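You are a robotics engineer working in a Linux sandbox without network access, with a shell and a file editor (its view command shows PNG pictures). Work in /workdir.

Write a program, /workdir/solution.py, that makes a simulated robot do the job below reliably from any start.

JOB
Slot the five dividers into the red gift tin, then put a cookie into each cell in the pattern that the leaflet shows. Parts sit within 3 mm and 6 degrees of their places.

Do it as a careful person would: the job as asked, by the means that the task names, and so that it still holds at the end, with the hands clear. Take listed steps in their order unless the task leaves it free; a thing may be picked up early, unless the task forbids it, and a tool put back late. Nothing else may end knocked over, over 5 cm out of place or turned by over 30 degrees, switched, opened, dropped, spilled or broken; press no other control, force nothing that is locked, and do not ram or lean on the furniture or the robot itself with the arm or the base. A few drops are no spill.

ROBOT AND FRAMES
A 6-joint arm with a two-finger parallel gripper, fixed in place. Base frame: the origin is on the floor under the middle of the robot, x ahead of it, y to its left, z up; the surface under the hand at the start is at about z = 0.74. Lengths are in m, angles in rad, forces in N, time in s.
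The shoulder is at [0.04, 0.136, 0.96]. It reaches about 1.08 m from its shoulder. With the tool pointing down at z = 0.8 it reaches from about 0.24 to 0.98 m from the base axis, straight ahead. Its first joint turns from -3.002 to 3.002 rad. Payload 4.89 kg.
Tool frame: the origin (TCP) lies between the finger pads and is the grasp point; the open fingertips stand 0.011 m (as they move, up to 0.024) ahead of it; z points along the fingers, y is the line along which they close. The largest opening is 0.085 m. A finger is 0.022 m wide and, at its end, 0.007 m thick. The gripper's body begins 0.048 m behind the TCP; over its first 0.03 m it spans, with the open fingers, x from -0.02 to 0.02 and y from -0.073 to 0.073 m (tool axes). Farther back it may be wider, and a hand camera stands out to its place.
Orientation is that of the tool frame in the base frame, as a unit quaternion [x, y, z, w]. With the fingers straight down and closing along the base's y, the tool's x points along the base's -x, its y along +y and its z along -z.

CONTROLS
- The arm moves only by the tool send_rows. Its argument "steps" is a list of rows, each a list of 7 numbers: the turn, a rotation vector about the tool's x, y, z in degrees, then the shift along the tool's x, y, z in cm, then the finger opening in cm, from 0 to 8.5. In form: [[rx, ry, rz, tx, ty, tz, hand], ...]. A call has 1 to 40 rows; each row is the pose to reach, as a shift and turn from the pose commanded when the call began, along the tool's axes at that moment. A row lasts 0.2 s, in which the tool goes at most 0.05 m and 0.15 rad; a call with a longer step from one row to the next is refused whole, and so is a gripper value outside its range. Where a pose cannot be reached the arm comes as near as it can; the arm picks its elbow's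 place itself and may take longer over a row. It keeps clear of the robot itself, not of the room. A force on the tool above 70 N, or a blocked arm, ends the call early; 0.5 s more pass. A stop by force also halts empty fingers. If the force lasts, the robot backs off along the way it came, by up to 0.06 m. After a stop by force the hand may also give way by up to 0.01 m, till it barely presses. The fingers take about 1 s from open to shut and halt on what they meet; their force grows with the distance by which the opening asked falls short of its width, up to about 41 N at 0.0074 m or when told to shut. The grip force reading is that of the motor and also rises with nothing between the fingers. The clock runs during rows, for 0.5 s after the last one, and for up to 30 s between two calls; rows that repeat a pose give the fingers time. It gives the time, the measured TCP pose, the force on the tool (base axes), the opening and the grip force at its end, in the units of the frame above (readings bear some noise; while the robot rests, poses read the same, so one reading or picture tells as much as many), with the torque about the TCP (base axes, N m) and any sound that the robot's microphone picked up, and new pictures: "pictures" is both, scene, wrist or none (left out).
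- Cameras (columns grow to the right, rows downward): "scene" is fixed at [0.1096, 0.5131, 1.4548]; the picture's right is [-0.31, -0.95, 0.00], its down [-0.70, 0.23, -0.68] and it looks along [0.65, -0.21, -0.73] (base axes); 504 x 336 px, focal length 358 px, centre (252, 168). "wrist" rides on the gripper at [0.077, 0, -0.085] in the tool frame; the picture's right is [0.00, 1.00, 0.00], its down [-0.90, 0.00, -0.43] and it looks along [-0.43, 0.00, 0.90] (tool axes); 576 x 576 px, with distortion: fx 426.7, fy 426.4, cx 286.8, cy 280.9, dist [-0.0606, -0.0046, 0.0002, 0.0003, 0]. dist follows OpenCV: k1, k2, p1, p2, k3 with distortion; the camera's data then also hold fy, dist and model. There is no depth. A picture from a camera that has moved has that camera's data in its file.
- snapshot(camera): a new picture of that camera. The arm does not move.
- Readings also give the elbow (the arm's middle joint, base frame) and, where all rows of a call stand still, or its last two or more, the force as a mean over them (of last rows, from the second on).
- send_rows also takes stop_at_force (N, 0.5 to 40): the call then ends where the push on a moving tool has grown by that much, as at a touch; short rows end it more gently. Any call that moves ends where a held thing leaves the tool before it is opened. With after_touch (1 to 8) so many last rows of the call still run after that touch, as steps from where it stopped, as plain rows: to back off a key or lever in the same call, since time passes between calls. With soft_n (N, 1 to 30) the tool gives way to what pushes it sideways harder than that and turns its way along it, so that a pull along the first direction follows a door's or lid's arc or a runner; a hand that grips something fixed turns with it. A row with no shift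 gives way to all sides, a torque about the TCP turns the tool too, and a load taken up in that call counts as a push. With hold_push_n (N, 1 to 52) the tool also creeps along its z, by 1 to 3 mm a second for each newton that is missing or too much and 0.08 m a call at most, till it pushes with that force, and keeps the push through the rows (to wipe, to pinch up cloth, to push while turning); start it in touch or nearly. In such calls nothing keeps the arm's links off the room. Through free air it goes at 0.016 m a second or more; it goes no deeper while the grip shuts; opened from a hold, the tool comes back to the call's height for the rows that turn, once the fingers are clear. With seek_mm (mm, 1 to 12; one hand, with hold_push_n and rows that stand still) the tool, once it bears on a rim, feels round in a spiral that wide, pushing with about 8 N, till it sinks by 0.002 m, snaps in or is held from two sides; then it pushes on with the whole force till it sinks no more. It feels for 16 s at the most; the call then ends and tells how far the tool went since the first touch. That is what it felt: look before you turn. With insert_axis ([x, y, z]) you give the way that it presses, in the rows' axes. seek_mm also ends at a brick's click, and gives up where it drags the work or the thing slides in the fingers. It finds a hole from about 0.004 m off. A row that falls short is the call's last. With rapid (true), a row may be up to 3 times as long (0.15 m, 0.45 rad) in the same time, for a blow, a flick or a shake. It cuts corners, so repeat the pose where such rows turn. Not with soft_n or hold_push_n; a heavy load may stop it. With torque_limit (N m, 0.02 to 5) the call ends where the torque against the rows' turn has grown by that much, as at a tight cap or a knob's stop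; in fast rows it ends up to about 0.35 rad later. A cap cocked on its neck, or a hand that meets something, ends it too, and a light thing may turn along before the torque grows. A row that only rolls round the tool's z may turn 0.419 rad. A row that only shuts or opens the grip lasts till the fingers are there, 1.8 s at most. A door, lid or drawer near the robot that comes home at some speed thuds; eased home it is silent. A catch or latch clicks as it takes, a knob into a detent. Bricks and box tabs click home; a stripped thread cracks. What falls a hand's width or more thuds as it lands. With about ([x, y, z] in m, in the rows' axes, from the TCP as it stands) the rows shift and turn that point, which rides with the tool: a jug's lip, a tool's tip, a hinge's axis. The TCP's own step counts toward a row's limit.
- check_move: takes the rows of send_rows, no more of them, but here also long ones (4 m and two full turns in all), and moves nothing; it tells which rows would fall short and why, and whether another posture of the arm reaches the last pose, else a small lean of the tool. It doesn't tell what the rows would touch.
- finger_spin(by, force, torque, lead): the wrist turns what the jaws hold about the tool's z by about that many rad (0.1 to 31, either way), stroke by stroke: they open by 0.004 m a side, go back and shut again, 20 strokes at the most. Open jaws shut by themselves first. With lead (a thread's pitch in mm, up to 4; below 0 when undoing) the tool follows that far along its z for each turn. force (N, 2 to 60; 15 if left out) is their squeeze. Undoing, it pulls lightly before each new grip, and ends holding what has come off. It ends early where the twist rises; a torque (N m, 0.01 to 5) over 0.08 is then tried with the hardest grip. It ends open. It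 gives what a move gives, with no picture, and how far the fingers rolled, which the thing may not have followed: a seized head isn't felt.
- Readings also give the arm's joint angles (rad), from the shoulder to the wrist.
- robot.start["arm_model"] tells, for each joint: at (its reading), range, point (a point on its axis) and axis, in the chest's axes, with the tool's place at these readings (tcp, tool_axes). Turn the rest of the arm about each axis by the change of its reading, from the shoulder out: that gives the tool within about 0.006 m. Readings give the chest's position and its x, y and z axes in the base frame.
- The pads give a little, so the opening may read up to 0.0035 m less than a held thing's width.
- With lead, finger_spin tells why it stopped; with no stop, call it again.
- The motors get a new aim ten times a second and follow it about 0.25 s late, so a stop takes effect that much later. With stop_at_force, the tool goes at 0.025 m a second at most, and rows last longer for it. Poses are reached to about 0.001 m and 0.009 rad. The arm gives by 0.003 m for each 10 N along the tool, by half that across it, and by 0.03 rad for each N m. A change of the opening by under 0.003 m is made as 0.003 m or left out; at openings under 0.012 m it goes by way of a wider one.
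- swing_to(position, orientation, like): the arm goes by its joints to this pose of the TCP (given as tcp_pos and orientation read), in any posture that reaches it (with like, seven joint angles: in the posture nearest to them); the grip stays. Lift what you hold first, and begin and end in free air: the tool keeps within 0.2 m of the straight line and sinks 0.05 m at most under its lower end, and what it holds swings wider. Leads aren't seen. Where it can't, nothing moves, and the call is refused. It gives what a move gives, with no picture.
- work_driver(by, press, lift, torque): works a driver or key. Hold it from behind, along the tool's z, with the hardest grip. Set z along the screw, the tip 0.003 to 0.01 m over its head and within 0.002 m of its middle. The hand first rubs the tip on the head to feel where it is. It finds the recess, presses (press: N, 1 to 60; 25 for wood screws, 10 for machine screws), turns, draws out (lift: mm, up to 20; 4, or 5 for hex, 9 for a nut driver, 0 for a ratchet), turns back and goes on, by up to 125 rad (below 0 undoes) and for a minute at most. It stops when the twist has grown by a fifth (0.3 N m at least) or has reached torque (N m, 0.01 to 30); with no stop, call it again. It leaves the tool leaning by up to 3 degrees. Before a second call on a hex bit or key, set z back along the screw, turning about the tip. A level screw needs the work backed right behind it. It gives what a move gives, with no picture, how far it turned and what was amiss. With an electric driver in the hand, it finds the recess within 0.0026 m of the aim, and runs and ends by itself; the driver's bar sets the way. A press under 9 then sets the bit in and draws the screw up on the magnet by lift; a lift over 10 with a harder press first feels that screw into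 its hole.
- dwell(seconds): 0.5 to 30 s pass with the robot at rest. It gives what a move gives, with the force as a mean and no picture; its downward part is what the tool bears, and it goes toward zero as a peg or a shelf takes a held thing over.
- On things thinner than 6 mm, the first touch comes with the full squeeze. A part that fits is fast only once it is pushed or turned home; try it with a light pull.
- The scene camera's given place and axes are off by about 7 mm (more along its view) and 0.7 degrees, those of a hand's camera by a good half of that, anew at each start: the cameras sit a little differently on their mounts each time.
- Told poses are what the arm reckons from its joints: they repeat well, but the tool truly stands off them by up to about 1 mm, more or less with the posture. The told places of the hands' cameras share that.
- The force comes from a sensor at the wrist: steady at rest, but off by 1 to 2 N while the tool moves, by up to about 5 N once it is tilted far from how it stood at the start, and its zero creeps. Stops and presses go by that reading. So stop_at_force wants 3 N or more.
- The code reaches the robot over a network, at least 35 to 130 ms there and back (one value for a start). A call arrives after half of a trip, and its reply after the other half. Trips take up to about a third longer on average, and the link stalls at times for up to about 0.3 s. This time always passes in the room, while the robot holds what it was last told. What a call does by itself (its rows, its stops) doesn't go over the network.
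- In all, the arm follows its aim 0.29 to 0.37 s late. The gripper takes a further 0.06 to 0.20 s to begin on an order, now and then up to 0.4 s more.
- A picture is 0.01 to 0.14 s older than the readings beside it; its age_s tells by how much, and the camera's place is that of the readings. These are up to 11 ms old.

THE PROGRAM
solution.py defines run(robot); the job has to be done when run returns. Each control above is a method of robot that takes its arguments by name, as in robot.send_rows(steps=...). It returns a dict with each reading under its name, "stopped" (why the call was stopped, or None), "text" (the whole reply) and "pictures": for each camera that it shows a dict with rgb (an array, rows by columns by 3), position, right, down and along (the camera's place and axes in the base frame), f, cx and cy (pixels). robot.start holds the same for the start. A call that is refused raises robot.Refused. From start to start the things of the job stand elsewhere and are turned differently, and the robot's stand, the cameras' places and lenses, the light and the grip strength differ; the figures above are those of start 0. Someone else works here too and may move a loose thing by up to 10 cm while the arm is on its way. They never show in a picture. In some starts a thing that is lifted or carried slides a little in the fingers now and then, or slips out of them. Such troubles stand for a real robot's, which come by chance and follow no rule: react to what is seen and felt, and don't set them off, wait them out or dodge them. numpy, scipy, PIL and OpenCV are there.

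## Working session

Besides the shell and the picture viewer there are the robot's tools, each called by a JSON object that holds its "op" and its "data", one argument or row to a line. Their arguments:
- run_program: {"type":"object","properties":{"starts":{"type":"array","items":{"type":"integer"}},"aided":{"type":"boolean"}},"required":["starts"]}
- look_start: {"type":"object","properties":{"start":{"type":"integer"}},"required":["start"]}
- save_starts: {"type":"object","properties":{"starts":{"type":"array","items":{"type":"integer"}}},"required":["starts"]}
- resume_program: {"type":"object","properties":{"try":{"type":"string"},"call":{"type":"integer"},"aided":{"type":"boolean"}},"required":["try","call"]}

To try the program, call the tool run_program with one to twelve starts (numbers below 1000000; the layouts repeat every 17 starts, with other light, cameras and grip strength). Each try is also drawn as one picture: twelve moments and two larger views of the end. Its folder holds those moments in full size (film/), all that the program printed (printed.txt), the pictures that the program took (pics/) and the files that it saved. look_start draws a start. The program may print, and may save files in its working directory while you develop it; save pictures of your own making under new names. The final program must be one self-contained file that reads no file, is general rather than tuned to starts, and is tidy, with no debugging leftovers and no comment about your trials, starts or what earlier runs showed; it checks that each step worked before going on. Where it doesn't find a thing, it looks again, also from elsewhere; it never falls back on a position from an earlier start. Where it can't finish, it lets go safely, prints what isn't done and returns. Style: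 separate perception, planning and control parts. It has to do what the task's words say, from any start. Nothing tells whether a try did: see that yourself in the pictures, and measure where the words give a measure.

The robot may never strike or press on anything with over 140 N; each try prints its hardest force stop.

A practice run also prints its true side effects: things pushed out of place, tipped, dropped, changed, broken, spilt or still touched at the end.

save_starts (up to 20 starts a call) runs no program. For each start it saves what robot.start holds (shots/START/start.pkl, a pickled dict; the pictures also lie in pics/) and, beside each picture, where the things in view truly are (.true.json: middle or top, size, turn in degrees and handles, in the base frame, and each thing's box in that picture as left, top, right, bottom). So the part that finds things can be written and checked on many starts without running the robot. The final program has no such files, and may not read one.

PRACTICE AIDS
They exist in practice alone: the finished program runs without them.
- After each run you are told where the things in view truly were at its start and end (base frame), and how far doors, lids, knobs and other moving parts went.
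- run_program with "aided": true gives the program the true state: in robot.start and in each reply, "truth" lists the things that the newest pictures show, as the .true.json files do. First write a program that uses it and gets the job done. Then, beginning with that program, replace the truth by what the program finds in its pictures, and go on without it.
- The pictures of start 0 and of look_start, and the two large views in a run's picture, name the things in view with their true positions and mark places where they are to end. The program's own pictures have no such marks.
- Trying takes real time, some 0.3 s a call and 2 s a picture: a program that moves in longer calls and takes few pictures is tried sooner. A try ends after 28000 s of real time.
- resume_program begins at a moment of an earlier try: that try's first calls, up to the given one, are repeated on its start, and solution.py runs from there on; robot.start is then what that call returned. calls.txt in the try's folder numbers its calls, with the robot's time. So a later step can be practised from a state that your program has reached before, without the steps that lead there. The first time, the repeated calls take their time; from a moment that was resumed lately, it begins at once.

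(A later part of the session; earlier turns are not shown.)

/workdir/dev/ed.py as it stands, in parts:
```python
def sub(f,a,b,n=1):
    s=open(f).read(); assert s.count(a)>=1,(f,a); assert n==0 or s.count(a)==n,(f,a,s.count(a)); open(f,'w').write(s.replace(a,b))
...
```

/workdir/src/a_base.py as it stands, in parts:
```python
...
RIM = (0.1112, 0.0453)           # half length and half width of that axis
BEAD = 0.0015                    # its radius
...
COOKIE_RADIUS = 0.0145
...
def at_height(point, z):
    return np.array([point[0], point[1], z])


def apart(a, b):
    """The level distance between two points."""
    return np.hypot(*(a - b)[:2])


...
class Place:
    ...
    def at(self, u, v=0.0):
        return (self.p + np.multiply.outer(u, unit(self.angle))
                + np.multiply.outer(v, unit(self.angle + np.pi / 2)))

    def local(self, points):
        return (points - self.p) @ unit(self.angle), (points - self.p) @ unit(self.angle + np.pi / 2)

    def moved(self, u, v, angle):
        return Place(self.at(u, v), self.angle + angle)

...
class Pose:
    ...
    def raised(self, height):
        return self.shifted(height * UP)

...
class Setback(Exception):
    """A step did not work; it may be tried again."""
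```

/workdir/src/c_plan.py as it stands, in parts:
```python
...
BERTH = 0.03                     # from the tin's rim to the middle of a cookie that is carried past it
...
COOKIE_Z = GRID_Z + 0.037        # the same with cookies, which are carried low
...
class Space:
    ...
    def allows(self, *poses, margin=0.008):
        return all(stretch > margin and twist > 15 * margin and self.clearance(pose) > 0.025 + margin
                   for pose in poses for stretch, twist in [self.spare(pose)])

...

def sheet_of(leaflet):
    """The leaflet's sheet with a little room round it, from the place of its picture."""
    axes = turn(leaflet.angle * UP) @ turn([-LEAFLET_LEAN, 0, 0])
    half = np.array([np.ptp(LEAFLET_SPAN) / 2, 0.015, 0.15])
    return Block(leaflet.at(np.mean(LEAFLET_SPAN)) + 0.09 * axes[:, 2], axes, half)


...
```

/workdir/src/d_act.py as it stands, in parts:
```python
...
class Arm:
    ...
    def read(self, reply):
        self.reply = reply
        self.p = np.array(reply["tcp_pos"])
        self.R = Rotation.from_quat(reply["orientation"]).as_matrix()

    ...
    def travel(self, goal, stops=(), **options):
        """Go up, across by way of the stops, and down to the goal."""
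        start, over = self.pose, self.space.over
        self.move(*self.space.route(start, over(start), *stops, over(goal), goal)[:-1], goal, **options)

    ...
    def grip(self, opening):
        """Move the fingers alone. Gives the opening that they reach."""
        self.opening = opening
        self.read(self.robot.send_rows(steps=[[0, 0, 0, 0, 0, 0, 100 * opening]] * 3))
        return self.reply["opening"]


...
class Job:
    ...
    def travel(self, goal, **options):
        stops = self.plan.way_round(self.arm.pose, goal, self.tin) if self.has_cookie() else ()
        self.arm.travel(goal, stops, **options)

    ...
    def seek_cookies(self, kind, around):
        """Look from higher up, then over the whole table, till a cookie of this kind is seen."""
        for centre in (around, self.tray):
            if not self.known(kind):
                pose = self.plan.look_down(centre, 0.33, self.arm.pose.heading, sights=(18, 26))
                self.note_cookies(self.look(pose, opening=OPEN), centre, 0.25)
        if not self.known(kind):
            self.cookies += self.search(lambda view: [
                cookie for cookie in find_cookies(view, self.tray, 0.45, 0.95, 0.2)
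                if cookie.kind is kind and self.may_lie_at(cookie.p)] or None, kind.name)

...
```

```bash
cd /workdir && cat src/b_see.py
```

```text
# ======================================================================================
# Perception: cameras
# ======================================================================================

FINGERTIP_ROW = 315      # in a wrist picture, the fingers show below this row
FINGERTIP_DEPTH = 0.125  # their distance from the camera
BLUR = 0.9               # pixels by which gold bleeds into what lies beside it


class Camera:
    """A lens at a place. For the hand's camera, gap is the middle and the width of the room between the fingers."""

    def __init__(self, lens, position, axes, gap=None):
        self.lens, self.position, self.axes, self.gap = lens, position, axes, gap

    @classmethod
    def told(cls, picture):
        axes = np.array([picture[name] for name in ("right", "down", "along")])
        return cls(picture, np.array(picture["position"]), axes)

    def pixels(self, points):
        lens = self.lens
        x, y, z = np.moveaxis((points - self.position) @ self.axes.T, -1, 0)
        x, y = x / np.maximum(z, 1e-3), y / np.maximum(z, 1e-3)
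        k1, k2, p1, p2, k3 = lens.get("dist", np.zeros(5))
        r2 = np.minimum(x * x + y * y, 2.0)
        radial = 1 + r2 * (k1 + r2 * (k2 + r2 * k3))
        x, y = (x * radial + 2 * p1 * x * y + p2 * (r2 + 2 * x * x),
                y * radial + 2 * p2 * x * y + p1 * (r2 + 2 * y * y))
        return np.stack([lens["cx"] + lens["f"] * x, lens["cy"] + lens.get("fy", lens["f"]) * y], -1)

    def shows(self, points, margin=0):
        """Which points lie in the picture, and not behind the fingers."""
        column, row = np.moveaxis(self.pixels(points), -1, 0)
        height, width = self.lens["rgb"].shape[:2]
        inside = (np.minimum(column, width - 1 - column) > margin) & (np.minimum(row, height - 1 - row) > margin)
        if self.gap is None:
            return inside
        middle, width = self.gap
        between = abs((column - self.lens["cx"]) / self.lens["f"] * FINGERTIP_DEPTH - middle) < width / 2 - 0.003
        return inside & ((row < FINGERTIP_ROW - margin) | between)

    def pixel_size(self, points):
        return np.linalg.norm(points - self.position, axis=-1) / self.lens["f"]

    def on_level(self, sights, z):
        """Where lines of sight, given in the camera's axes, meet the level z."""
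        rays = sights @ self.axes
        return self.position + rays * (z - self.position[2]) / rays[..., 2:]

    def behind(self, points, z):
        """Where the lines of sight through these points meet the level z."""
        return self.on_level((points - self.position) @ self.axes.T, z)

    def slant(self, point):
        """How far the line of sight to a point runs on, level, for each metre that it falls."""
        return at_height(point - self.position, 0) / (self.position[2] - point[2])


class View:
    """A picture, with layers that bring out gold and red."""

    def __init__(self, camera):
        self.camera = camera
        self.rgb = camera.lens["rgb"].astype(np.float32)
        red, green, blue = cv2.split(cv2.GaussianBlur(self.rgb, (0, 0), 0.6))
        light = (red + green + blue) / 3 + 15
        self.gold = (green - blue) / light
        self.gold_on_wood = 2 * np.maximum((2 * green - red - blue) / light, -0.05)
        self.warm = np.minimum((red - blue) / light, 0.8)
        self.middle = camera.on_level(UP, TABLE_Z)

    def sample(self, layer, points):
        """The layer's values at rows and columns of points; NaN outside the picture."""
        where = np.clip(self.camera.pixels(points), -1e4, 1e4).astype(np.float32)
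        return cv2.remap(layer, where, None, cv2.INTER_LINEAR, borderValue=(np.nan,) * 4)

    def slope(self, layer, points, ways, reach, step=0.0001):
        """The layer's rise per millimetre at shifts of each point along its way, and those shifts."""
        shifts = np.arange(-round(reach / step), round(reach / step) + 1) * step
        profile = self.sample(layer, points[:, None] + shifts[:, None] * ways[..., None, :])
        return gaussian_filter1d(profile, 0.0008 / step, axis=1, order=1) * 0.001 / step, shifts


class HandCamera:
    """The camera on the gripper. How it truly sits on its mount is found from pictures of the tin."""

    def __init__(self, start):
        told = Camera.told(start["pictures"]["wrist"])
        tool = Rotation.from_quat(start["orientation"]).as_matrix()
        self.lens = told.lens
        self.mount = tool.T @ (told.position - start["tcp_pos"])
        self.mount_axes = told.axes @ tool
        self.error = np.zeros(6)

    def at(self, p, R, gap, lens=None):
        mount = self.mount + self.error[:3]
        return Camera(lens or self.lens, p + R @ mount, turn(self.error[3:]) @ self.mount_axes @ R.T, (-mount[1], gap))

    def of(self, reply, gap):
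        picture = reply["pictures"]["wrist"]
        tool = Camera.told(picture).axes.T @ self.mount_axes
        return self.at(np.array(reply["tcp_pos"]), tool, gap, picture)

    def calibrate(self, replies, tin):
        """Fit the mount and the tin to pictures from several sides. None if they don't agree."""
        views = [View(self.of(reply, reply["opening"])) for reply in replies]
        for reach, scale in ((0.012, 2.0), (0.005, 0.7), (0.002, 0.3)):
            seen = []
            for reply, view in zip(replies, views):
                view.camera = self.of(reply, reply["opening"])
                marks, sides, sought = rim_marks(view, tin, reach)
                seen.append(((marks - view.camera.position) @ view.camera.axes.T, sides, sought))

            def misses(x):
                self.error = x[:6]
                return [1000 * rim_misses(tin.moved(*x[6:]), self.of(reply, 0).on_level(sights, RIM_Z), sides)
                        for reply, (sights, sides, _) in zip(replies, seen)]

            x = least_squares(lambda x: np.concatenate([*misses(x), 600 * x[:6]]), np.r_[self.error, 0, 0, 0],
                              loss="soft_l1", f_scale=scale, x_scale=0.001).x
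            left = misses(x)
            tin = tin.moved(*x[6:])
        if all(np.sum(abs(miss) < 0.8) > 0.6 * sought for miss, (*_, sought) in zip(left, seen)):
            return tin
        self.error = np.zeros(6)
        return None


# ======================================================================================
# Perception: the tin, the rack and the dividers
# ======================================================================================

def match_shape(view, shape, levels, period, around, half):
    """The place within reach where an upright, warm-coloured shape fits best; None if it fits nowhere.

    Only what looks warm on each of the levels counts, so that the slant of the view doesn't matter."""
    step, size = max(0.002, half / 150), 0.15
    grids = [Place(at_height(view.middle if around is None else around, z), 0.0).grid(half, step) for z in levels]
    shown = np.all([view.camera.shows(grid, 1) for grid in grids], 0)
    if not shown.any():
        return None
    planes = [np.nan_to_num(view.sample(view.warm, grid)) for grid in grids]
    plane = np.min([cv2.GaussianBlur(plane, (0, 0), 0.002 / step) for plane in planes], 0)
    plane = np.where(shown, plane, np.median(plane[shown]))
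    within_reach = np.linalg.norm(grids[0][..., :2], axis=-1) < REACH
    best, place = 0.68, None
    for angle in np.arange(0, period, 10 * step):
        local = Place(np.zeros(3), -angle).grid(size, step)
        drawn = shape(local[..., 0], local[..., 1]).astype(np.float32)
        used = np.isfinite(drawn).astype(np.float32)
        drawn = np.nan_to_num(drawn - np.nanmean(drawn))
        mean, square = (cv2.filter2D(plane ** power, -1, used / used.sum()) for power in (1, 2))
        spread = np.sqrt((np.maximum(square - mean ** 2, 0) + 0.06 ** 2) * used.sum())
        score = within_reach * cv2.filter2D(plane, -1, drawn / np.linalg.norm(drawn)) / spread
        if score.max() > best:
            best, place = score.max(), Place(grids[0][np.unravel_index(score.argmax(), score.shape)], angle)
    return place


def find_tin(view, around=None, half=0.6):
    def shape(u, v):
        out = np.maximum(abs(u) - RIM[0], abs(v) - RIM[1])
        return np.select([(out > -0.003) & (out < 0.002), (out > 0.006) & (out < 0.013)], [1.0, 0.0], np.nan)

    return match_shape(view, shape, (RIM_Z, TABLE_Z + 0.005), np.pi, around, half)


def find_rack(view, around=None, half=0.6):
    """The middle of the full rack, with the long divider toward +u."""
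    def shape(u, v):
        block = np.maximum(abs(u) - 2.3 * RACK_PITCH, abs(v) - 0.034)
        bar = np.maximum(abs(u - 2 * RACK_PITCH) - 0.004, abs(v) - LONG / 2)
        return np.where((block < 0.025) | (bar < 0.012), np.minimum(block, bar) < 0, np.nan)

    return match_shape(view, shape, (RACK_Z - 0.015, TABLE_Z + 0.008), 2 * np.pi, around, half)


def stripe_marks(view, layer, points, outward, half_width, reach):
    """The middles of a stripe in this layer near the points, and for which of them it was sought and found."""
    half_width = half_width + BLUR * view.camera.pixel_size(points)[:, None]
    outer, shifts = view.slope(layer, points + half_width * outward, outward, reach)
    inner, _ = view.slope(layer, points - half_width * outward, outward, reach)
    sought = np.isfinite(outer + inner).all(1) & view.camera.shows(points)
    match = np.nan_to_num(np.minimum(inner.clip(0), -outer) - outer)
    return points + shifts[match.argmax(1), None] * outward, sought, sought & (match.max(1) > 0.12)


def rim_points(tin):
    """Points along the straight parts of the rim, and the side, 0 to 3, that each lies on."""
    points, sides = [], []
    for side in range(4):
        along = np.arange(0.01 - RIM[1 - side % 2], RIM[1 - side % 2] - 0.009, 0.002)
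        points.append(tin.moved(0, 0, side * np.pi / 2).at(RIM[side % 2], along))
        sides += [side] * len(along)
    return np.vstack(points), np.array(sides)


def rim_marks(view, tin, reach):
    """Points on the rim's bead near where it is expected, their sides, and how many were sought."""
    points, sides = rim_points(tin)
    outward = ring([1.0], 4)[sides, 0] @ turn(-tin.angle * UP)
    sight = points - view.camera.position
    half_width = BEAD * np.hypot(1, (sight * outward).sum(1) / sight[:, 2])
    marks, sought, found = stripe_marks(view, view.gold, points, outward, half_width[:, None], reach)
    return marks[found], sides[found], sought.sum()


def rim_misses(tin, marks, sides):
    u, v = tin.local(marks)
    return np.choose(sides, [u - RIM[0], v - RIM[1], -u - RIM[0], -v - RIM[1]])


def fixes_tin(sides, least=1.0):
    """Whether marks on these sides tell the tin's place both along and across it."""
    return np.sum(sides % 2 == 0) >= 12 * least and np.sum(sides % 2 == 1) >= 30 * least


def fit_tin(view, guess):
    """The tin near the guess, and whether the picture fixes it fully; None if the rim isn't there."""
    tin = guess
    for reach, scale in ((0.006, 1.0), (0.002, 0.3)):
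        marks, sides, sought = rim_marks(view, tin, reach)
        x = least_squares(lambda x: np.r_[1000 * rim_misses(guess.moved(*x), marks, sides), x * (150, 150, 30)],
                          np.zeros(3), loss="soft_l1", f_scale=scale, x_scale=0.001).x
        tin = guess.moved(*x)
    good = abs(rim_misses(tin, marks, sides)) < 0.0008
    if good.sum() < 0.5 * sought:
        return None, False
    return tin, fixes_tin(sides[good])


def fit_top_edge(view, guess, length):
    """The line of an upright divider's top edge near the guess; None if it isn't there."""
    edge = guess
    for reach, scale in ((0.009, 1.0), (0.002, 0.3)):
        points = edge.at(np.arange(0.006 - length / 2, length / 2 - 0.005, 0.001))
        across = unit(edge.angle + np.pi / 2)
        marks, sought, found = stripe_marks(view, view.gold_on_wood, points, across, DIVIDER_THICKNESS / 2, reach)
        if found.sum() < 15:
            return None
        u, v = edge.local(marks[found])
        fit = least_squares(lambda x: 1000 * (v - x[0] - x[1] * u), [np.median(v), 0.0],
                            loss="cauchy", f_scale=scale, x_scale=(0.001, 0.02))
        edge = edge.moved(0, *fit.x)
    return edge if np.sum(abs(fit.fun) < 0.7) > 0.4 * sought.sum() else None


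def divider_ends(camera, edge, length):
    """The two points, level with the top edge, behind which the divider's outline ends."""
    corners = [edge.at(sign * u) - depth * UP for sign in (-1, 1) for u, depth in (
        (length / 2 - CHAMFER, 0), (length / 2, CHAMFER), (length / 2, DIVIDER_HEIGHT - CHAMFER))]
    u, _ = edge.local(camera.behind(np.array(corners), edge.p[2]))
    return edge.at(np.array([u.min(), u.max()]))


def fit_divider(view, guess, length):
    """The middle of the top edge of a divider that stands free, and its direction; or None."""
    edge = fit_top_edge(view, guess, length)
    if edge is None:
        return None
    ends = divider_ends(view.camera, edge, length)
    slope, shifts = view.slope(view.gold, ends, unit(edge.angle), 0.012)
    fall = np.nan_to_num(slope * [[1], [-1]]).clip(0)
    both = gaussian_filter1d(fall, 8, axis=1).prod(0)
    near = abs(shifts - shifts[both.argmax()]) < 0.002
    if both.max() == 0 or (fall * near).max(1).min() < 0.03:
        return None
    return edge.moved(shifts[(fall * near).argmax(1)].mean(), 0, 0)


# ======================================================================================
# Perception: a divider that has fallen
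# ======================================================================================

class LooseGold:
    """What a picture says for and against there being gold at a point, apart from that of known things."""
    STEP = 0.0007

    def __init__(self, view, around, golden, plain):
        self.camera = view.camera
        grid = Place(at_height(around, TABLE_Z), 0.0).grid(0.22, self.STEP)
        self.corner = grid[0, 0]
        gold = np.clip((0.36 - abs(view.sample(view.gold + view.gold_on_wood, grid) - 0.91)) / 0.15, -1, 1)
        known, other = (np.max([block.met_at(self.camera.position, grid, margin) for block in blocks], 0)
                        for blocks, margin in ((golden, 0.001), (plain, 0.0)))
        gold = np.where(known > other, np.minimum(gold, 0.1), gold)
        self.plane = np.float32(np.dstack([np.nan_to_num(gold) * self.camera.shows(grid), np.maximum(known, other)]))

    def at(self, points):
        """From -1 to 1, for rows and columns of points; 0 for those that are hidden."""
        where = (self.camera.behind(points, TABLE_Z) - self.corner)[..., :2] / self.STEP
        gold, cover = cv2.split(cv2.remap(self.plane, np.float32(where.clip(-1e4, 1e4)), None, cv2.INTER_LINEAR))
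        return gold * (points[..., 2] > cover - 0.001)


def plate_scores(golds, half, middles, axes):
    """For each of these poses of a plate, how much of its outline is filled with loose gold, in units of its face."""
    u, w = (np.linspace(1 / count - 1, 1 - 1 / count, count) for count in (26, 10))
    sides = {1: np.array(list(product(u, [1], w))), 2: np.array(list(product(u, (-0.6, 0, 0.6), [1])))}
    score = -np.mean((middles[:, None] + sides[1] * half @ axes.transpose(0, 2, 1))[..., 2] < TABLE_Z - 0.001, 1)
    for gold, (axis, spots) in product(golds, sides.items()):
        sight = np.einsum("ni,nij->nj", gold.camera.position - middles, axes)
        points = middles[:, None] + (np.sign(sight)[:, None] * spots * half) @ axes.transpose(0, 2, 1)
        size = abs(sight[:, axis]) / np.linalg.norm(sight, axis=1) * half[1] / half[axis]
        score += size * gold.at(points).mean(1) / len(golds)
    return score


def fit_plate(golds, half, around):
    """The plate of this size that the pictures agree on best, found by breeding poses; None if there is none."""
    random = np.random.default_rng(0)
    spots = Block(at_height(around, TABLE_Z + 0.06), np.eye(3), np.array([0.12, 0.12, 0.058])).points(0.005)
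    votes = np.array([gold.at(spots.reshape(25, -1, 3)).ravel() for gold in golds])
    spots = spots[(votes.min(0) > -0.5) & (votes.sum(0) > 1.5)]
    if len(spots) == 0:
        return None
    middles, axes = random.choice(spots, 4000), Rotation.random(4000, random_state=0).as_matrix()
    for spread in np.geomspace(1.0, 0.02, 40):
        scores = plate_scores(golds, half, middles, axes)
        best = np.tile(np.argsort(-scores)[:int(10 + 60 * spread)], 40)[:400]
        steps = spread * random.normal(size=(400, 6)) * random.random((400, 1))
        steps[0] = 0
        middles, axes = middles[best] + 0.02 * steps[:, :3], axes[best] @ turn(steps[:, 3:] * (0.7, 0.35, 0.35))
    return Block(middles[0], axes[0], half), scores.max()


def find_divider(views, divider, around, golden, plain):
    """The divider, however it rests on the table or the known blocks near this point; None if it isn't seen."""
    golds = [LooseGold(view, around, golden, plain) for view in views]
    half = np.array([divider.length, DIVIDER_THICKNESS, DIVIDER_HEIGHT]) / 2
    plate, score = fit_plate(golds, half, around) or (None, 0)
    if score < 0.05:
        return None
    points = plate.points(0.005)
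    if min(points[:, 2].min() - TABLE_Z, *(block.distance(points).min() for block in golden + plain)) > 0.006:
        return None
    along, through, up = plate.R.T
    if abs(along[2]) < 0.04 and abs(up[2]) < 0.15:
        plate = replace(plate, R=turn(np.cross(through, np.sign(through[2]) * UP)) @ plate.R)

    def notched(plate):
        """How plainly the notches show if the plate lies this way up."""
        lines = np.array([[(notch + shift, 0, divider.notched * depth) for notch in divider.notches
                           for depth in np.linspace(0.002, 0.013, 8)] for shift in np.linspace(-0.006, 0.006, 13)])
        gold = sum(gold.at(plate.p + lines @ plate.R.T).mean(1) for gold in golds) / len(golds)
        return np.minimum(gold[:3].mean(), gold[-3:].mean()) - gold[3:-3].min() + 0.1 * plate.R[2, 2]

    return max(plate, plate.turned([np.pi, 0, 0]), key=notched)


# ======================================================================================
# Perception: the cookies and the leaflet
# ======================================================================================

@dataclass(frozen=True, eq=False)
class Cookie:
    kind: Kind
    p: np.ndarray


def tint(rgb, ground):
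    """A colour against its ground: brightness, redness and yellowness, as logarithms."""
    red, green, blue = np.moveaxis(np.log((rgb + 10) / (ground + 10)), -1, 0)
    return np.stack([(red + green) / 2, red - green, green - blue], -1)


def nearest_kind(colour, known, spread):
    """The kind whose known tint is nearest to the colour, None if none is near; and how far off it is."""
    misses = [np.linalg.norm((colour - getattr(kind, known)) / spread) for kind in KINDS]
    return KINDS[np.argmin(misses)] if min(misses) < 2 else None, min(misses)


def outline(camera, centre, height, radii, count):
    """Level rings round a cookie, stretched as its outline is by a slanting view."""
    slant = camera.slant(centre)
    stretch = np.eye(3) + 0.5 * (height / 2 / COOKIE_RADIUS) ** 2 * np.outer(slant, slant)
    return centre + ring(radii, count) @ stretch


def round_spots(view, around, half, least):
    """Places where edges run round a circle of a cookie's size, the best first."""
    step = 0.001 if half < 0.3 else 0.002
    grid = Place(at_height(around, FLOOR_Z + 0.009), 0.0).grid(half, step)
    plane = cv2.GaussianBlur(np.log(view.sample(view.rgb, grid) + 10), (0, 0), 0.001 / step)
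    dv, du = (np.nan_to_num(slope) for slope in np.gradient(plane, axis=(0, 1)))
    score = np.zeros(grid.shape[:2], np.float32)
    for x, y, _ in ring([1.0], 24)[:, 0].astype(np.float32):
        edge = np.linalg.norm(x * du + y * dv, axis=2) - 1.5 * np.linalg.norm(x * dv - y * du, axis=2)
        edge = cv2.dilate(np.clip(edge / 0.04, 0, 1), np.ones((3, 3), np.uint8))
        shift = np.c_[np.eye(2), -np.array([x, y]) * COOKIE_RADIUS / step]
        score += cv2.warpAffine(edge, shift, edge.shape[::-1]) / 24
    score = cv2.GaussianBlur(score, (0, 0), 1) * view.camera.shows(grid)
    while score.max() > least:
        row, column = np.unravel_index(score.argmax(), score.shape)
        yield grid[row, column]
        cv2.circle(score, (int(column), int(row)), int(0.025 / step), 0, -1)


def fit_cookie(view, spot, kind):
    """The cookie whose outline is centred near the line of sight through the spot; or None."""
    centre = spot + (spot[2] - FLOOR_Z - kind.waist) * (view.camera.slant(spot) - UP)
    radii, rays = np.arange(0.010, 0.019, 0.0002), ring([1.0], 48)[:, 0, :2]
    for width in (0.003, 0.002):
        profile = np.log(view.sample(view.rgb, outline(view.camera, centre, kind.height, radii, 48)) + 10)
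        edge = np.nan_to_num(np.linalg.norm(gaussian_filter1d(profile, 2, axis=1, order=1), axis=2))
        found = radii[(edge * np.exp(-0.5 * ((radii - COOKIE_RADIUS) / width) ** 2)).argmax(1)]
        fit = least_squares(lambda x: 1000 * (found - COOKIE_RADIUS) - rays @ x[:2] - x[2], np.zeros(3),
                            loss="cauchy", f_scale=0.7)
        centre = centre + at_height(fit.x / 1000, 0)
    return Cookie(kind, at_height(centre, FLOOR_Z)) if np.mean(abs(fit.fun) < 1.5) > 0.7 else None


def cookie_at(view, spot, uneven=0.45):
    """The cookie that lies in the open at this spot, on the tray or the table; or None."""
    body, ground = (outline(view.camera, spot, 0.02, radii, 24) for radii in ([0.008, 0.010, 0.012], [0.019, 0.021]))
    shown = view.camera.shows(ground, 1)
    if shown.mean() < 0.6 or not view.camera.shows(body, 1).all():
        return None
    body, ground = view.sample(view.rgb, body).reshape(-1, 3), view.sample(view.rgb, ground)[shown]
    grey = np.median(ground, 0)
    colourful = np.linalg.norm(tint(ground, grey.mean())[:, 1:] - (0.0, 0.05), axis=1)
    if np.percentile(colourful, 70) > 0.3 or np.percentile(abs(tint(ground, grey)[:, 0]), 70) > uneven:
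        return None
    colour = tint(np.median(body, 0), grey)
    kind, _ = nearest_kind(colour, "real", (0.35, 0.12, 0.22))
    return fit_cookie(view, spot, kind) if kind and colour @ kind.real > 0.3 * np.dot(kind.real, kind.real) else None


def find_cookies(view, around=None, half=0.6, least=0.88, uneven=0.45):
    spots = round_spots(view, view.middle if around is None else around, half, least)
    return [cookie for spot in spots for cookie in [cookie_at(view, spot, uneven)] if cookie]


def lies_still(view, cookie):
    """Whether the picture shows this cookie where it was."""
    seen = cookie_at(view, cookie.p + cookie.kind.waist * UP)
    return seen is not None and seen.kind is cookie.kind and apart(seen.p, cookie.p) < 0.005


def find_tray(view):
    """The middle of the group of cookies; None if there is no such group."""
    cookies = find_cookies(view, least=0.95, uneven=0.15)
    groups = [[other for other in cookies if apart(other.p, cookie.p) < 0.15] for cookie in cookies]
    group = max(groups, key=lambda group: (len({cookie.kind for cookie in group}), len(group)), default=[])
    return np.mean([cookie.p for cookie in group], 0) if len({cookie.kind for cookie in group}) > 2 else None


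def cookie_in_cell(view, cell, kind):
    """The cookie of this kind in the cell at this place, found by its mark; None if there is none."""
    mark, step = kind.mark, 0.0004
    grid = Place(cell.p + mark.height * UP, cell.angle).grid(0.028, step)
    plane = tint(view.sample(view.rgb, grid), 0.0) @ mark.contrast
    unhidden = np.abs(cell.local(view.camera.behind(grid, GRID_Z))).max(0) < CELL_HALF - 0.0005
    shown = np.float32(unhidden & view.camera.shows(grid, 1))
    plane = np.float32(np.nan_to_num(plane) * shown)

    def mean(area):
        return cv2.filter2D(plane, -1, np.float32(area)) / np.maximum(cv2.filter2D(shown, -1, np.float32(area)), 1)

    score = np.zeros_like(plane)
    for angle in np.radians(np.arange(0, 360, 15 if len(mark.spine) > 1 else 360)):
        local = Place(np.zeros(3), angle).grid(0.018, step)[..., None, :2]
        outside = np.linalg.norm(local - mark.spine, axis=-1).min(-1) - mark.radius
        score = np.maximum(score, mean(abs(outside + 0.002) < 0.002) - mean(abs(outside - 0.0015) < 0.0015))
    score *= np.abs(cell.local(grid)).max(0) < 0.008
    best = np.unravel_index(score.argmax(), score.shape)
    return Cookie(kind, at_height(grid[best], FLOOR_Z)) if score[best] > 0.42 else None


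@dataclass(frozen=True, eq=False)
class Leaflet:
    pattern: tuple       # the kind of cookie for each of CELLS
    place: Place         # of its picture "from above": u runs to the reader's right, v away from the reader


def dark_panels(view):
    """The corners of dark four-sided patches on a bright ground, clockwise from the start of a long side."""
    blue = cv2.GaussianBlur(view.rgb[..., 2], (0, 0), 0.6)
    for width, level in product((31, 91), (0.85, 0.75, 0.65, 0.55)):
        paper = cv2.morphologyEx(blue, cv2.MORPH_CLOSE, np.ones((width, width), np.uint8))
        for patch in cv2.findContours(np.uint8(blue < level * paper), cv2.RETR_LIST, cv2.CHAIN_APPROX_SIMPLE)[0]:
            hull = cv2.convexHull(patch)
            if cv2.contourArea(patch) < max(250, 0.8 * cv2.contourArea(hull)):
                continue
            corners = np.float32(cv2.approxPolyDP(hull, 0.04 * cv2.arcLength(hull, True), True)[:, 0])
            if len(corners) == 4:
                corners = corners if cv2.contourArea(corners, True) > 0 else corners[::-1]
                sides = np.linalg.norm(np.roll(corners, -1, 0) - corners, axis=1)
                yield np.roll(corners, int(sides[1::2].sum() > sides[::2].sum()), 0)


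def read_panel(view, corners):
    """The kinds of cookie in a picture of the tin from above, and how badly their colours fit."""
    drawing = cv2.getPerspectiveTransform(np.float32([[-1, 1], [1, 1], [1, -1], [-1, -1]] * np.array(RIM)), corners)

    def colours(points):
        return cv2.remap(view.rgb, cv2.perspectiveTransform(np.float32(points), drawing), None, cv2.INTER_LINEAR)

    paper = np.median(colours([list(product(np.linspace(-0.11, 0.11, 11), (-0.06, 0.06)))])[0], 0)
    cells = colours(np.array(CELLS)[:, None] + ring([0.006, 0.009, 0.012], 12).reshape(-1, 3)[:, :2]).mean(1)
    pattern, misses = zip(*(nearest_kind(colour, "printed", (0.2, 0.09, 0.13)) for colour in tint(cells, paper)))
    return pattern, sum(misses) if all(pattern.count(kind) == 2 for kind in KINDS) else np.inf


def find_leaflet(view):
    """The pattern that the leaflet shows, and where it stands; None if it can't be read."""
    readings = [(*read_panel(view, corners), corners) for corners in dark_panels(view)]
    pattern, miss, corners = min(readings, key=lambda reading: reading[1], default=(None, np.inf, None))
    if miss > len(CELLS):
        return None
    lens = view.camera.lens
    a, b, c, d = view.camera.on_level(np.c_[(corners - (lens["cx"], lens["cy"])) / lens["f"], np.ones(4)], PANEL_Z)
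    middle, right = (a + b + c + d) / 4, b + c - a - d
    right *= np.sign(np.cross(right, middle)[2])
    return Leaflet(pattern, Place(middle, np.arctan2(right[1], right[0])))
```

```bash
cd /workdir && cat dev/fallc.py && cat dev/ed.py && cat build.sh && cat dev/judge.py && cat dev/unaided.txt && ls runs | tail -8
```

```text
# practice only: let some cookies fall on their way
_rng=None; _done=set()
_approach=Job.approach_tin
def _fall(self,goal,hover):
    global _rng
    if _rng is None: _rng=np.random.default_rng(int(abs(self.robot.start['tcp_pos'][0])*1e4)+SEED)
    k0=self.cells_left[0]
    if not self.dividers_left and k0 not in _done and k0 in WHICH:
        _done.add(k0)
        st=self.arm.pose; g=goal().raised(hover); path=self.space.route(st,self.space.over(st),*self.plan.way_round(st,g,self.tin),self.space.over(g))
        ok=[i for i,p in enumerate(path) if i>0 and all(max(abs(a)-RIM[0],abs(b)-RIM[1])>0.025 for q in path[i:i+2] for a,b in [self.tin.local(q.p)])][-4:] or [1]
        k=int(_rng.choice(ok)); path=path+path[-1:]*3
        self.arm.move(*path[:k]); self.arm.opening=0.04
        try: self.arm.move(*path[k:k+2])
        except Setback: pass
        self.arm.grip(0.04); self.arm.grip(0.027)
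        print('FALL',k0,[(np.round(1000*np.array(self.tin.local(np.array(t['centre'])))).tolist(),t['tilt']) for t in self.robot.snapshot(camera='wrist').get('truth',[]) if t['name']==self.pattern[k0].name and apart(np.array(t['centre']),self.arm.p)<0.1],end=' ')
        raise Setback('practice fall')
    return _approach(self,goal,hover)
Job.approach_tin=_fall
def sub(f,a,b,n=1):
    s=open(f).read(); assert s.count(a)>=1,(f,a); assert n==0 or s.count(a)==n,(f,a,s.count(a)); open(f,'w').write(s.replace(a,b))
A,B,C,D=('/workdir/src/%s.py'%n for n in('a_base','b_see','c_plan','d_act'))
#!/bin/sh
cd /workdir
cat src/a_base.py src/b_see.py src/c_plan.py src/d_act.py > solution.py
[ "$1" = dev ] && cat dev/rec.py >> solution.py
python3 -m py_compile solution.py
"""stdin: lines 'start | tin x y yaw | long x y yaw | 4 shorts x y yaw | pi pi pa pa ch ch st st sn sn (x y each)' in mm"""
import sys,numpy as np
for line in sys.stdin:
    if not line.strip(): continue
    n=[float(x) for x in line.replace('|',' ').split()]; s=int(n[0]); D=np.array(n[1:19]).reshape(6,3); K=np.array(n[19:]).reshape(10,2)
    tin=D[0]; res=[]
    for da in (0,-0.5,0.5):
        a=np.radians(tin[2]+da); R=np.array([[np.cos(a),np.sin(a)],[-np.sin(a),np.cos(a)]])
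        uv=(D[1:,:2]-tin[:2])@R.T; uv[1:]=uv[1:][np.argsort(uv[1:,0])]; de=np.linalg.norm(uv-[[0,0],[-66,0],[-22,0],[22,0],[66,0]],axis=1)
        ang=abs((D[1:,2]-tin[2]-[0,90,90,90,90]+90)%180-90)
        k=(K-tin[:2])@R.T; col=np.clip(np.round(k[:,0]/44),-2,2); row=np.sign(k[:,1]); e=np.hypot(k[:,0]-44*col,k[:,1]-22.4*row); idx=(np.where(row>0,0,5)+col+2).astype(int)
        names=dict(zip(idx,'pi pi pa pa ch ch st st sn sn'.split())); pat=''.join(names.get(i,'__') for i in range(10)); res.append((de.max(),ang.max(),pat,e[np.argsort(idx)]))
    de,ang,pat,e=res[0]
    print(s,'layout',s%17,'div %.1f mm %.0f deg'%(de,ang),'PAT OK' if pat=='snstchpapipipachstsn' else pat,'ck max %.1f (yaw+-0.5: %.1f %.1f)'%(e.max(),res[1][3].max(),res[2][3].max()),e.round(1))
102 661 399 51 661 399 51 619 349 -39 647 383 -39 675 417 -39 703 451 -39 700 481 622 317 651 352 672 447 678 386 644 414 617 381 706 420 734 453 588 347
103 762 327 130 762 327 -51 804 275 40 776 310 40 748 344 40 720 378 40 835 273 689 379 808 307 718 347 780 341 745 312 752 376 773 279 801 245 724 409
104 735 409 -130 735 409 50 693 358 140 721 392 140 750 426 140 778 459 140 697 328 775 490 724 362 747 457 753 395 719 424 691 392 780 429 810 462 662 357
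105 743 384 -120 743 384 60 711 326 150 733 365 150 755 403 150 776 442 150 767 472 720 296 741 336 745 433 763 374 724 395 703 358 784 411 805 450 681 319
106 625 413 13 626 413 13 562 398 103 604 408 103 647 418 103 690 428 103 706 454 546 372 663 444 588 382 621 434 631 390 674 402 577 424 716 411 534 415
107 614 361 29 614 361 29 557 328 119 595 350 119 633 371 120 672 393 119 681 424 549 298 642 402 588 320 605 381 625 342 664 363 566 359 703 386 527 338
046_start113
046_start3052
047_start53
047_start58
047_start65
048_start53
048_start58
048_start65
```

```bash
cd /workdir && cat dev/env.py && cat dev/rec.py
```

```text
import sys; sys.path.insert(0,'/workdir/dev')
from lg import *
exec(''.join(open(f'/workdir/src/{f}.py').read() for f in ('a_base','b_see','c_plan','d_act')))
def camof(L,e):
    hc=HandCamera(full(L[0][2])); hc.error=e[4]['err'].copy(); return hc
def viewof(L,e,gap=None):
    d=full(e[2]); return View(camof(L,e).of(d,(0.0 if e[4].get('load') else d['opening']) if gap is None else gap))
from score import track
def truecookie(T,p):
    c=min([t for t in T if 'cookie' in t['name'] or 'tart' in t['name']],key=lambda t:apart(np.array(t['centre']),p)); return c
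def kindof(name): return [k for k in KINDS if k.name==name][0]
def crop(v,p,half=70,sc=2):
    x,y=v.camera.pixels(p); M=np.float32([[sc,0,sc*(half-x)],[0,sc,sc*(half-y)]])
    return cv2.warpAffine(v.camera.lens['rgb'],M,(2*half*sc,2*half*sc),flags=cv2.INTER_CUBIC)


import pickle as _pk, sys as _sys
class _Rec:
    def __init__(s,r):
        s._r=r; s.Refused=r.Refused; s.start=r.start; s.log=[('start',{},s._slim(r.start),'',{})]
    def _slim(s,d):
        e=dict(d); e.pop('text',None)
        if e.get('pictures'): e['pictures']={k:{a:b for a,b in v.items() if a!='rgb'} for k,v in e['pictures'].items()}
        return e
    def __getattr__(s,n):
        f=getattr(s._r,n)
        def g(**k):
            fr=_sys._getframe(1); names=[]; job=None; path=None; around=None
            while fr and fr.f_code.co_name!='run':
                names.append(fr.f_code.co_name)
                if fr.f_code.co_name=='send': path=fr.f_locals['path']
                if fr.f_code.co_name=='sight_loose': around=fr.f_locals['around']
                if isinstance(fr.f_locals.get('self'),Job): job=fr.f_locals['self']
                fr=fr.f_back
            st={}
            if job:
                st=dict(rack=job.rack and (job.rack.p,job.rack.angle),around=around,err=job.camera.error.copy(),tin=job.tin and (job.tin.p,job.tin.angle),goal=path and (path[-1].p,path[-1].heading,path[-1].lean),
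                        cookies=[(c.kind.name,c.p) for c in job.cookies],nd=len(job.dividers_left),cells=list(job.cells_left),load=job.load is not None)
            d=f(**k); s.log.append((n,k,s._slim(d),'/'.join(x for x in names[::-1] if x not in('work','persist','<genexpr>','send')),st)); return d
        return g
_run=run
def run(robot):
    r=_Rec(robot)
    try:
        _run(r)
        if 'truth' in robot.start: r.snapshot(camera='scene')
    finally: _pk.dump(r.log,open('log.pkl','wb'))
```

```bash
cd /workdir && cp -r src dev/src_v5 && python3 - <<'E'
exec(open('dev/ed.py').read())
sub(C,'''def sheet_of(leaflet):''','''def sides_of(tin):
    """A point beside each of the tin's walls."""
    return [tin.moved(0, 0, side * np.pi / 2).at(RIM[side % 2] + BERTH) for side in (1, 3, 0, 2)]


def sheet_of(leaflet):''')
sub(D,'''        """Look from higher up, then over the whole table, till a cookie of this kind is seen."""
        for centre in (around, self.tray):''','''        """Look from higher up, then round the tin, then over the whole table, till a cookie of this kind is seen."""
        for centre in (around, self.tray, *sides_of(self.tin)):''')
E
cat > dev/fallw.py <<'E'

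# practice only: let some cookies fall right beside the tin
_rng=None; _done=set()
_approach=Job.approach_tin
def _fall(self,goal,hover):
    global _rng
    if _rng is None: _rng=np.random.default_rng(int(abs(self.robot.start['tcp_pos'][0])*1e4)+SEED)
    k0=self.cells_left[0]
    if not self.dividers_left and k0 not in _done and k0 in WHICH:
        _done.add(k0)
        st=self.arm.pose
        for _ in range(50):
            side=int(_rng.choice([0,1,1,2,3,3])); p=self.tin.moved(0,0,side*np.pi/2).at(RIM[side%2]+BEAD+COOKIE_RADIUS+0.003,_rng.uniform(-1,1)*RIM[1-side%2])
            g=replace(st,p=at_height(p,COOKIE_Z))
            if self.space.allows(g,g.raised(-0.05)): break
        self.travel(g)
        self.arm.grip(0.04); self.arm.grip(0.027)
        print('FALL',k0,[(np.round(1000*np.array(self.tin.local(np.array(t['centre'])))).tolist(),t['tilt']) for t in self.robot.snapshot(camera='wrist').get('truth',[]) if t['name']==self.pattern[k0].name and apart(np.array(t['centre']),self.arm.p)<0.1],end=' ')
        raise Setback('practice fall')
    return _approach(self,goal,hover)
Job.approach_tin=_fall
E
cat src/a_base.py src/b_see.py src/c_plan.py src/d_act.py > solution.py; echo "SEED=1; WHICH=range(5,10)" >> solution.py; cat dev/fallw.py dev/rec.py >> solution.py; python3 -m py_compile solution.py
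```

```text
(no output)
```

{"op": "run_program", "data": {
  "starts": [58,53,65],
  "aided": true
}}

```text
start 58: the program ran to its end; ended at 591 s after 291 calls; force stops 0; side effects: none; picture: runs/049_start58/film.png
truly, at the start (base frame, m): gift tin middle [0.76, 0.368, 0.752], turned 147.0 degrees; long divider middle [1.005, 0.18, 0.761], turned 45.0 degrees; short divider middle [0.909, 0.276, 0.761], turned 45.0 degrees; short divider middle [0.933, 0.252, 0.761], turned 45.0 degrees; short divider middle [0.957, 0.228, 0.761], turned 45.0 degrees; short divider middle [0.981, 0.204, 0.761], turned 45.0 degrees; pineapple tart middle [0.58, 0.568, 0.755], turned -103.0 degrees; pineapple tart middle [0.629, 0.534, 0.755], turned -133.0 degrees; pandan cookie middle [0.642, 0.655, 0.752], turned 63.0 degrees; pandan cookie middle [0.694, 0.62, 0.752], turned 18.0 degrees; chocolate cashew cookie middle [0.518, 0.481, 0.754], turned 116.0 degrees; chocolate cashew cookie middle [0.568, 0.446, 0.754], turned -150.0 degrees; strawberry cookie middle [0.612, 0.611, 0.752], turned 89.0 degrees; strawberry cookie middle [0.662, 0.578, 0.752], turned -117.0 degrees; snow cookie middle [0.55, 0.526, 0.754], turned 134.0 degrees; snow cookie middle [0.598, 0.487, 0.754], turned 2.0 degrees
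truly, at the end (base frame, m): gift tin middle [0.762, 0.37, 0.752], turned 147.0 degrees; long divider middle [0.763, 0.369, 0.759], turned -33.0 degrees; short divider middle [0.818, 0.333, 0.759], turned 57.0 degrees; short divider middle [0.781, 0.357, 0.759], turned 57.0 degrees; short divider middle [0.744, 0.382, 0.759], turned 57.0 degrees; short divider middle [0.707, 0.406, 0.759], turned 57.0 degrees; pineapple tart middle [0.676, 0.399, 0.755], turned -105.0 degrees; pineapple tart middle [0.847, 0.34, 0.755], turned -124.0 degrees; pandan cookie middle [0.713, 0.375, 0.752], turned 55.0 degrees; pandan cookie middle [0.811, 0.364, 0.752], turned 18.0 degrees; chocolate cashew cookie middle [0.75, 0.351, 0.754], turned 119.0 degrees; chocolate cashew cookie middle [0.775, 0.388, 0.754], turned -134.0 degrees; strawberry cookie middle [0.738, 0.413, 0.752], turned 87.0 degrees; strawberry cookie middle [0.787, 0.327, 0.752], turned -125.0 degrees; snow cookie middle [0.702, 0.436, 0.754], turned 117.0 degrees; snow cookie middle [0.824, 0.302, 0.754], turned -6.0 degrees
FALL 5 [([88.0, 23.0], 0), ([71.0, 64.0], 0)] Setback: the pineapple tart has left the fingers
Setback: the pineapple tart is no longer where it was seen
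FALL 6 [([45.0, 22.0], 0), ([87.0, -65.0], 0)] Setback: the pandan cookie has left the fingers
Setback: the pandan cookie is no longer where it was seen
FALL 7 [([135.0, 6.0], 0)] Setback: the chocolate cashew cookie has left the fingers
Setback: the chocolate cashew cookie is no longer where it was seen
Setback: the fingers met something at the chocolate cashew cookie
FALL 8 [([38.0, -67.0], 0)] Setback: the strawberry cookie has left the fingers
Setback: the snow cookie is no longer where it was seen
FALL 9 [([-44.0, 65.0], 0), ([-88.0, 23.0], 0)] Setback: the snow cookie has left the fingers
Setback: the snow cookie is no longer where it was seen
The dividers and the cookies are in place.

start 53: the program ran to its end; ended at 714 s after 331 calls; force stops 0; side effects: none; picture: runs/049_start53/film.png
truly, at the start (base frame, m): gift tin middle [0.734, 0.407, 0.752], turned -130.0 degrees; long divider middle [1.005, 0.181, 0.761], turned 45.0 degrees; short divider middle [0.909, 0.277, 0.761], turned 45.0 degrees; short divider middle [0.933, 0.253, 0.761], turned 45.0 degrees; short divider middle [0.957, 0.229, 0.761], turned 45.0 degrees; short divider middle [0.981, 0.205, 0.761], turned 45.0 degrees; pineapple tart middle [0.587, 0.576, 0.755], turned -115.0 degrees; pineapple tart middle [0.627, 0.532, 0.755], turned -146.0 degrees; pandan cookie middle [0.667, 0.647, 0.752], turned 51.0 degrees; pandan cookie middle [0.709, 0.602, 0.752], turned 6.0 degrees; chocolate cashew cookie middle [0.508, 0.504, 0.754], turned 104.0 degrees; chocolate cashew cookie middle [0.549, 0.46, 0.754], turned -162.0 degrees; strawberry cookie middle [0.627, 0.611, 0.752], turned 76.0 degrees; strawberry cookie middle [0.669, 0.567, 0.752], turned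 -129.0 degrees; snow cookie middle [0.548, 0.541, 0.754], turned 121.0 degrees; snow cookie middle [0.587, 0.493, 0.754], turned -11.0 degrees
truly, at the end (base frame, m): gift tin middle [0.738, 0.415, 0.752], turned -135.0 degrees; long divider middle [0.737, 0.414, 0.759], turned 45.0 degrees; short divider middle [0.691, 0.368, 0.759], turned 135.0 degrees; short divider middle [0.722, 0.399, 0.759], turned 135.0 degrees; short divider middle [0.753, 0.43, 0.759], turned 135.0 degrees; short divider middle [0.784, 0.461, 0.759], turned 135.0 degrees; pineapple tart middle [0.686, 0.332, 0.755], turned 124.0 degrees; pineapple tart middle [0.78, 0.488, 0.755], turned -144.0 degrees; pandan cookie middle [0.717, 0.364, 0.752], turned 45.0 degrees; pandan cookie middle [0.748, 0.458, 0.752], turned 9.0 degrees; chocolate cashew cookie middle [0.717, 0.426, 0.754], turned 107.0 degrees; chocolate cashew cookie middle [0.748, 0.395, 0.754], turned -165.0 degrees; strawberry cookie middle [0.685, 0.396, 0.752], turned 75.0 degrees; strawberry cookie middle [0.785, 0.43, 0.752], turned -128.0 degrees; snow cookie middle [0.817, 0.462, 0.754], turned 122.0 degrees; snow cookie middle [0.654, 0.364, 0.754], turned -15.0 degrees
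FALL 5 [([-144.0, -42.0], 0)] Setback: the pineapple tart has left the fingers
FALL 6 [([31.0, 64.0], 0), ([44.0, 23.0], 0)] Setback: the pandan cookie has left the fingers
Setback: the pandan cookie is no longer where it was seen
Setback: the fingers met something at the pandan cookie
FALL 7 [([-0.0, 22.0], 0), ([40.0, 64.0], 0)] Setback: the chocolate cashew cookie has left the fingers
Setback: the fingers met something at the chocolate cashew cookie
FALL 8 [([47.0, -64.0], 0)] Setback: the strawberry cookie has left the fingers
Setback: the strawberry cookie is no longer where it was seen
Setback: the tin was not found
FALL 9 [([53.0, -65.0], 0)] Setback: the snow cookie has left the fingers
The dividers and the cookies are in place.

start 65: the program ran to its end; ended at 623 s after 286 calls; force stops 0; side effects: none; picture: runs/049_start65/film.png
truly, at the start (base frame, m): gift tin middle [0.759, 0.518, 0.752], turned 77.0 degrees; long divider middle [0.934, 0.251, 0.761], turned 45.0 degrees; short divider middle [0.838, 0.347, 0.761], turned 45.0 degrees; short divider middle [0.862, 0.323, 0.761], turned 45.0 degrees; short divider middle [0.886, 0.299, 0.761], turned 45.0 degrees; short divider middle [0.91, 0.275, 0.761], turned 45.0 degrees; pineapple tart middle [0.544, 0.652, 0.755], turned -120.0 degrees; pineapple tart middle [0.581, 0.605, 0.755], turned -151.0 degrees; pandan cookie middle [0.629, 0.717, 0.752], turned 46.0 degrees; pandan cookie middle [0.668, 0.669, 0.752], turned 1.0 degrees; chocolate cashew cookie middle [0.46, 0.587, 0.754], turned 99.0 degrees; chocolate cashew cookie middle [0.498, 0.539, 0.754], turned -167.0 degrees; strawberry cookie middle [0.587, 0.684, 0.752], turned 72.0 degrees; strawberry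 cookie middle [0.626, 0.637, 0.752], turned -134.0 degrees; snow cookie middle [0.503, 0.621, 0.754], turned 117.0 degrees; snow cookie middle [0.538, 0.57, 0.754], turned -15.0 degrees
truly, at the end (base frame, m): gift tin middle [0.759, 0.518, 0.752], turned 77.0 degrees; long divider middle [0.759, 0.519, 0.759], turned 77.0 degrees; short divider middle [0.744, 0.454, 0.759], turned -13.0 degrees; short divider middle [0.754, 0.497, 0.759], turned -13.0 degrees; short divider middle [0.764, 0.539, 0.759], turned -13.0 degrees; short divider middle [0.774, 0.582, 0.759], turned -13.0 degrees; pineapple tart middle [0.76, 0.427, 0.755], turned -118.0 degrees; pineapple tart middle [0.757, 0.608, 0.755], turned -149.0 degrees; pandan cookie middle [0.747, 0.565, 0.752], turned 44.0 degrees; pandan cookie middle [0.771, 0.469, 0.752], turned 5.0 degrees; chocolate cashew cookie middle [0.781, 0.513, 0.754], turned 104.0 degrees; chocolate cashew cookie middle [0.737, 0.523, 0.754], turned -159.0 degrees; strawberry cookie middle [0.791, 0.556, 0.752], turned 74.0 degrees; strawberry cookie middle [0.727, 0.48, 0.752], turned -136.0 degrees; snow cookie middle [0.801, 0.598, 0.754], turned 47.0 degrees; snow cookie middle [0.717, 0.437, 0.754], turned -28.0 degrees
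FALL 5 [([8.0, 66.0], 0), ([88.0, 23.0], 0)] Setback: the pineapple tart has left the fingers
Setback: the pineapple tart is no longer where it was seen
FALL 6 [([-15.0, -61.0], 0)] Setback: the pandan cookie has left the fingers
Setback: the pandan cookie is no longer where it was seen
FALL 7 [([-75.0, 66.0], 0), ([0.0, 24.0], 0)] Setback: the chocolate cashew cookie has left the fingers
Setback: the chocolate cashew cookie is no longer where it was seen
FALL 8 [([42.0, 66.0], 0), ([-44.0, 23.0], 0)] Setback: the strawberry cookie has left the fingers
Setback: the strawberry cookie is no longer where it was seen
FALL 9 [([-137.0, 45.0], 0), ([-89.0, 23.0], 0)] Setback: the snow cookie has left the fingers
The dividers and the cookies are in place.
```

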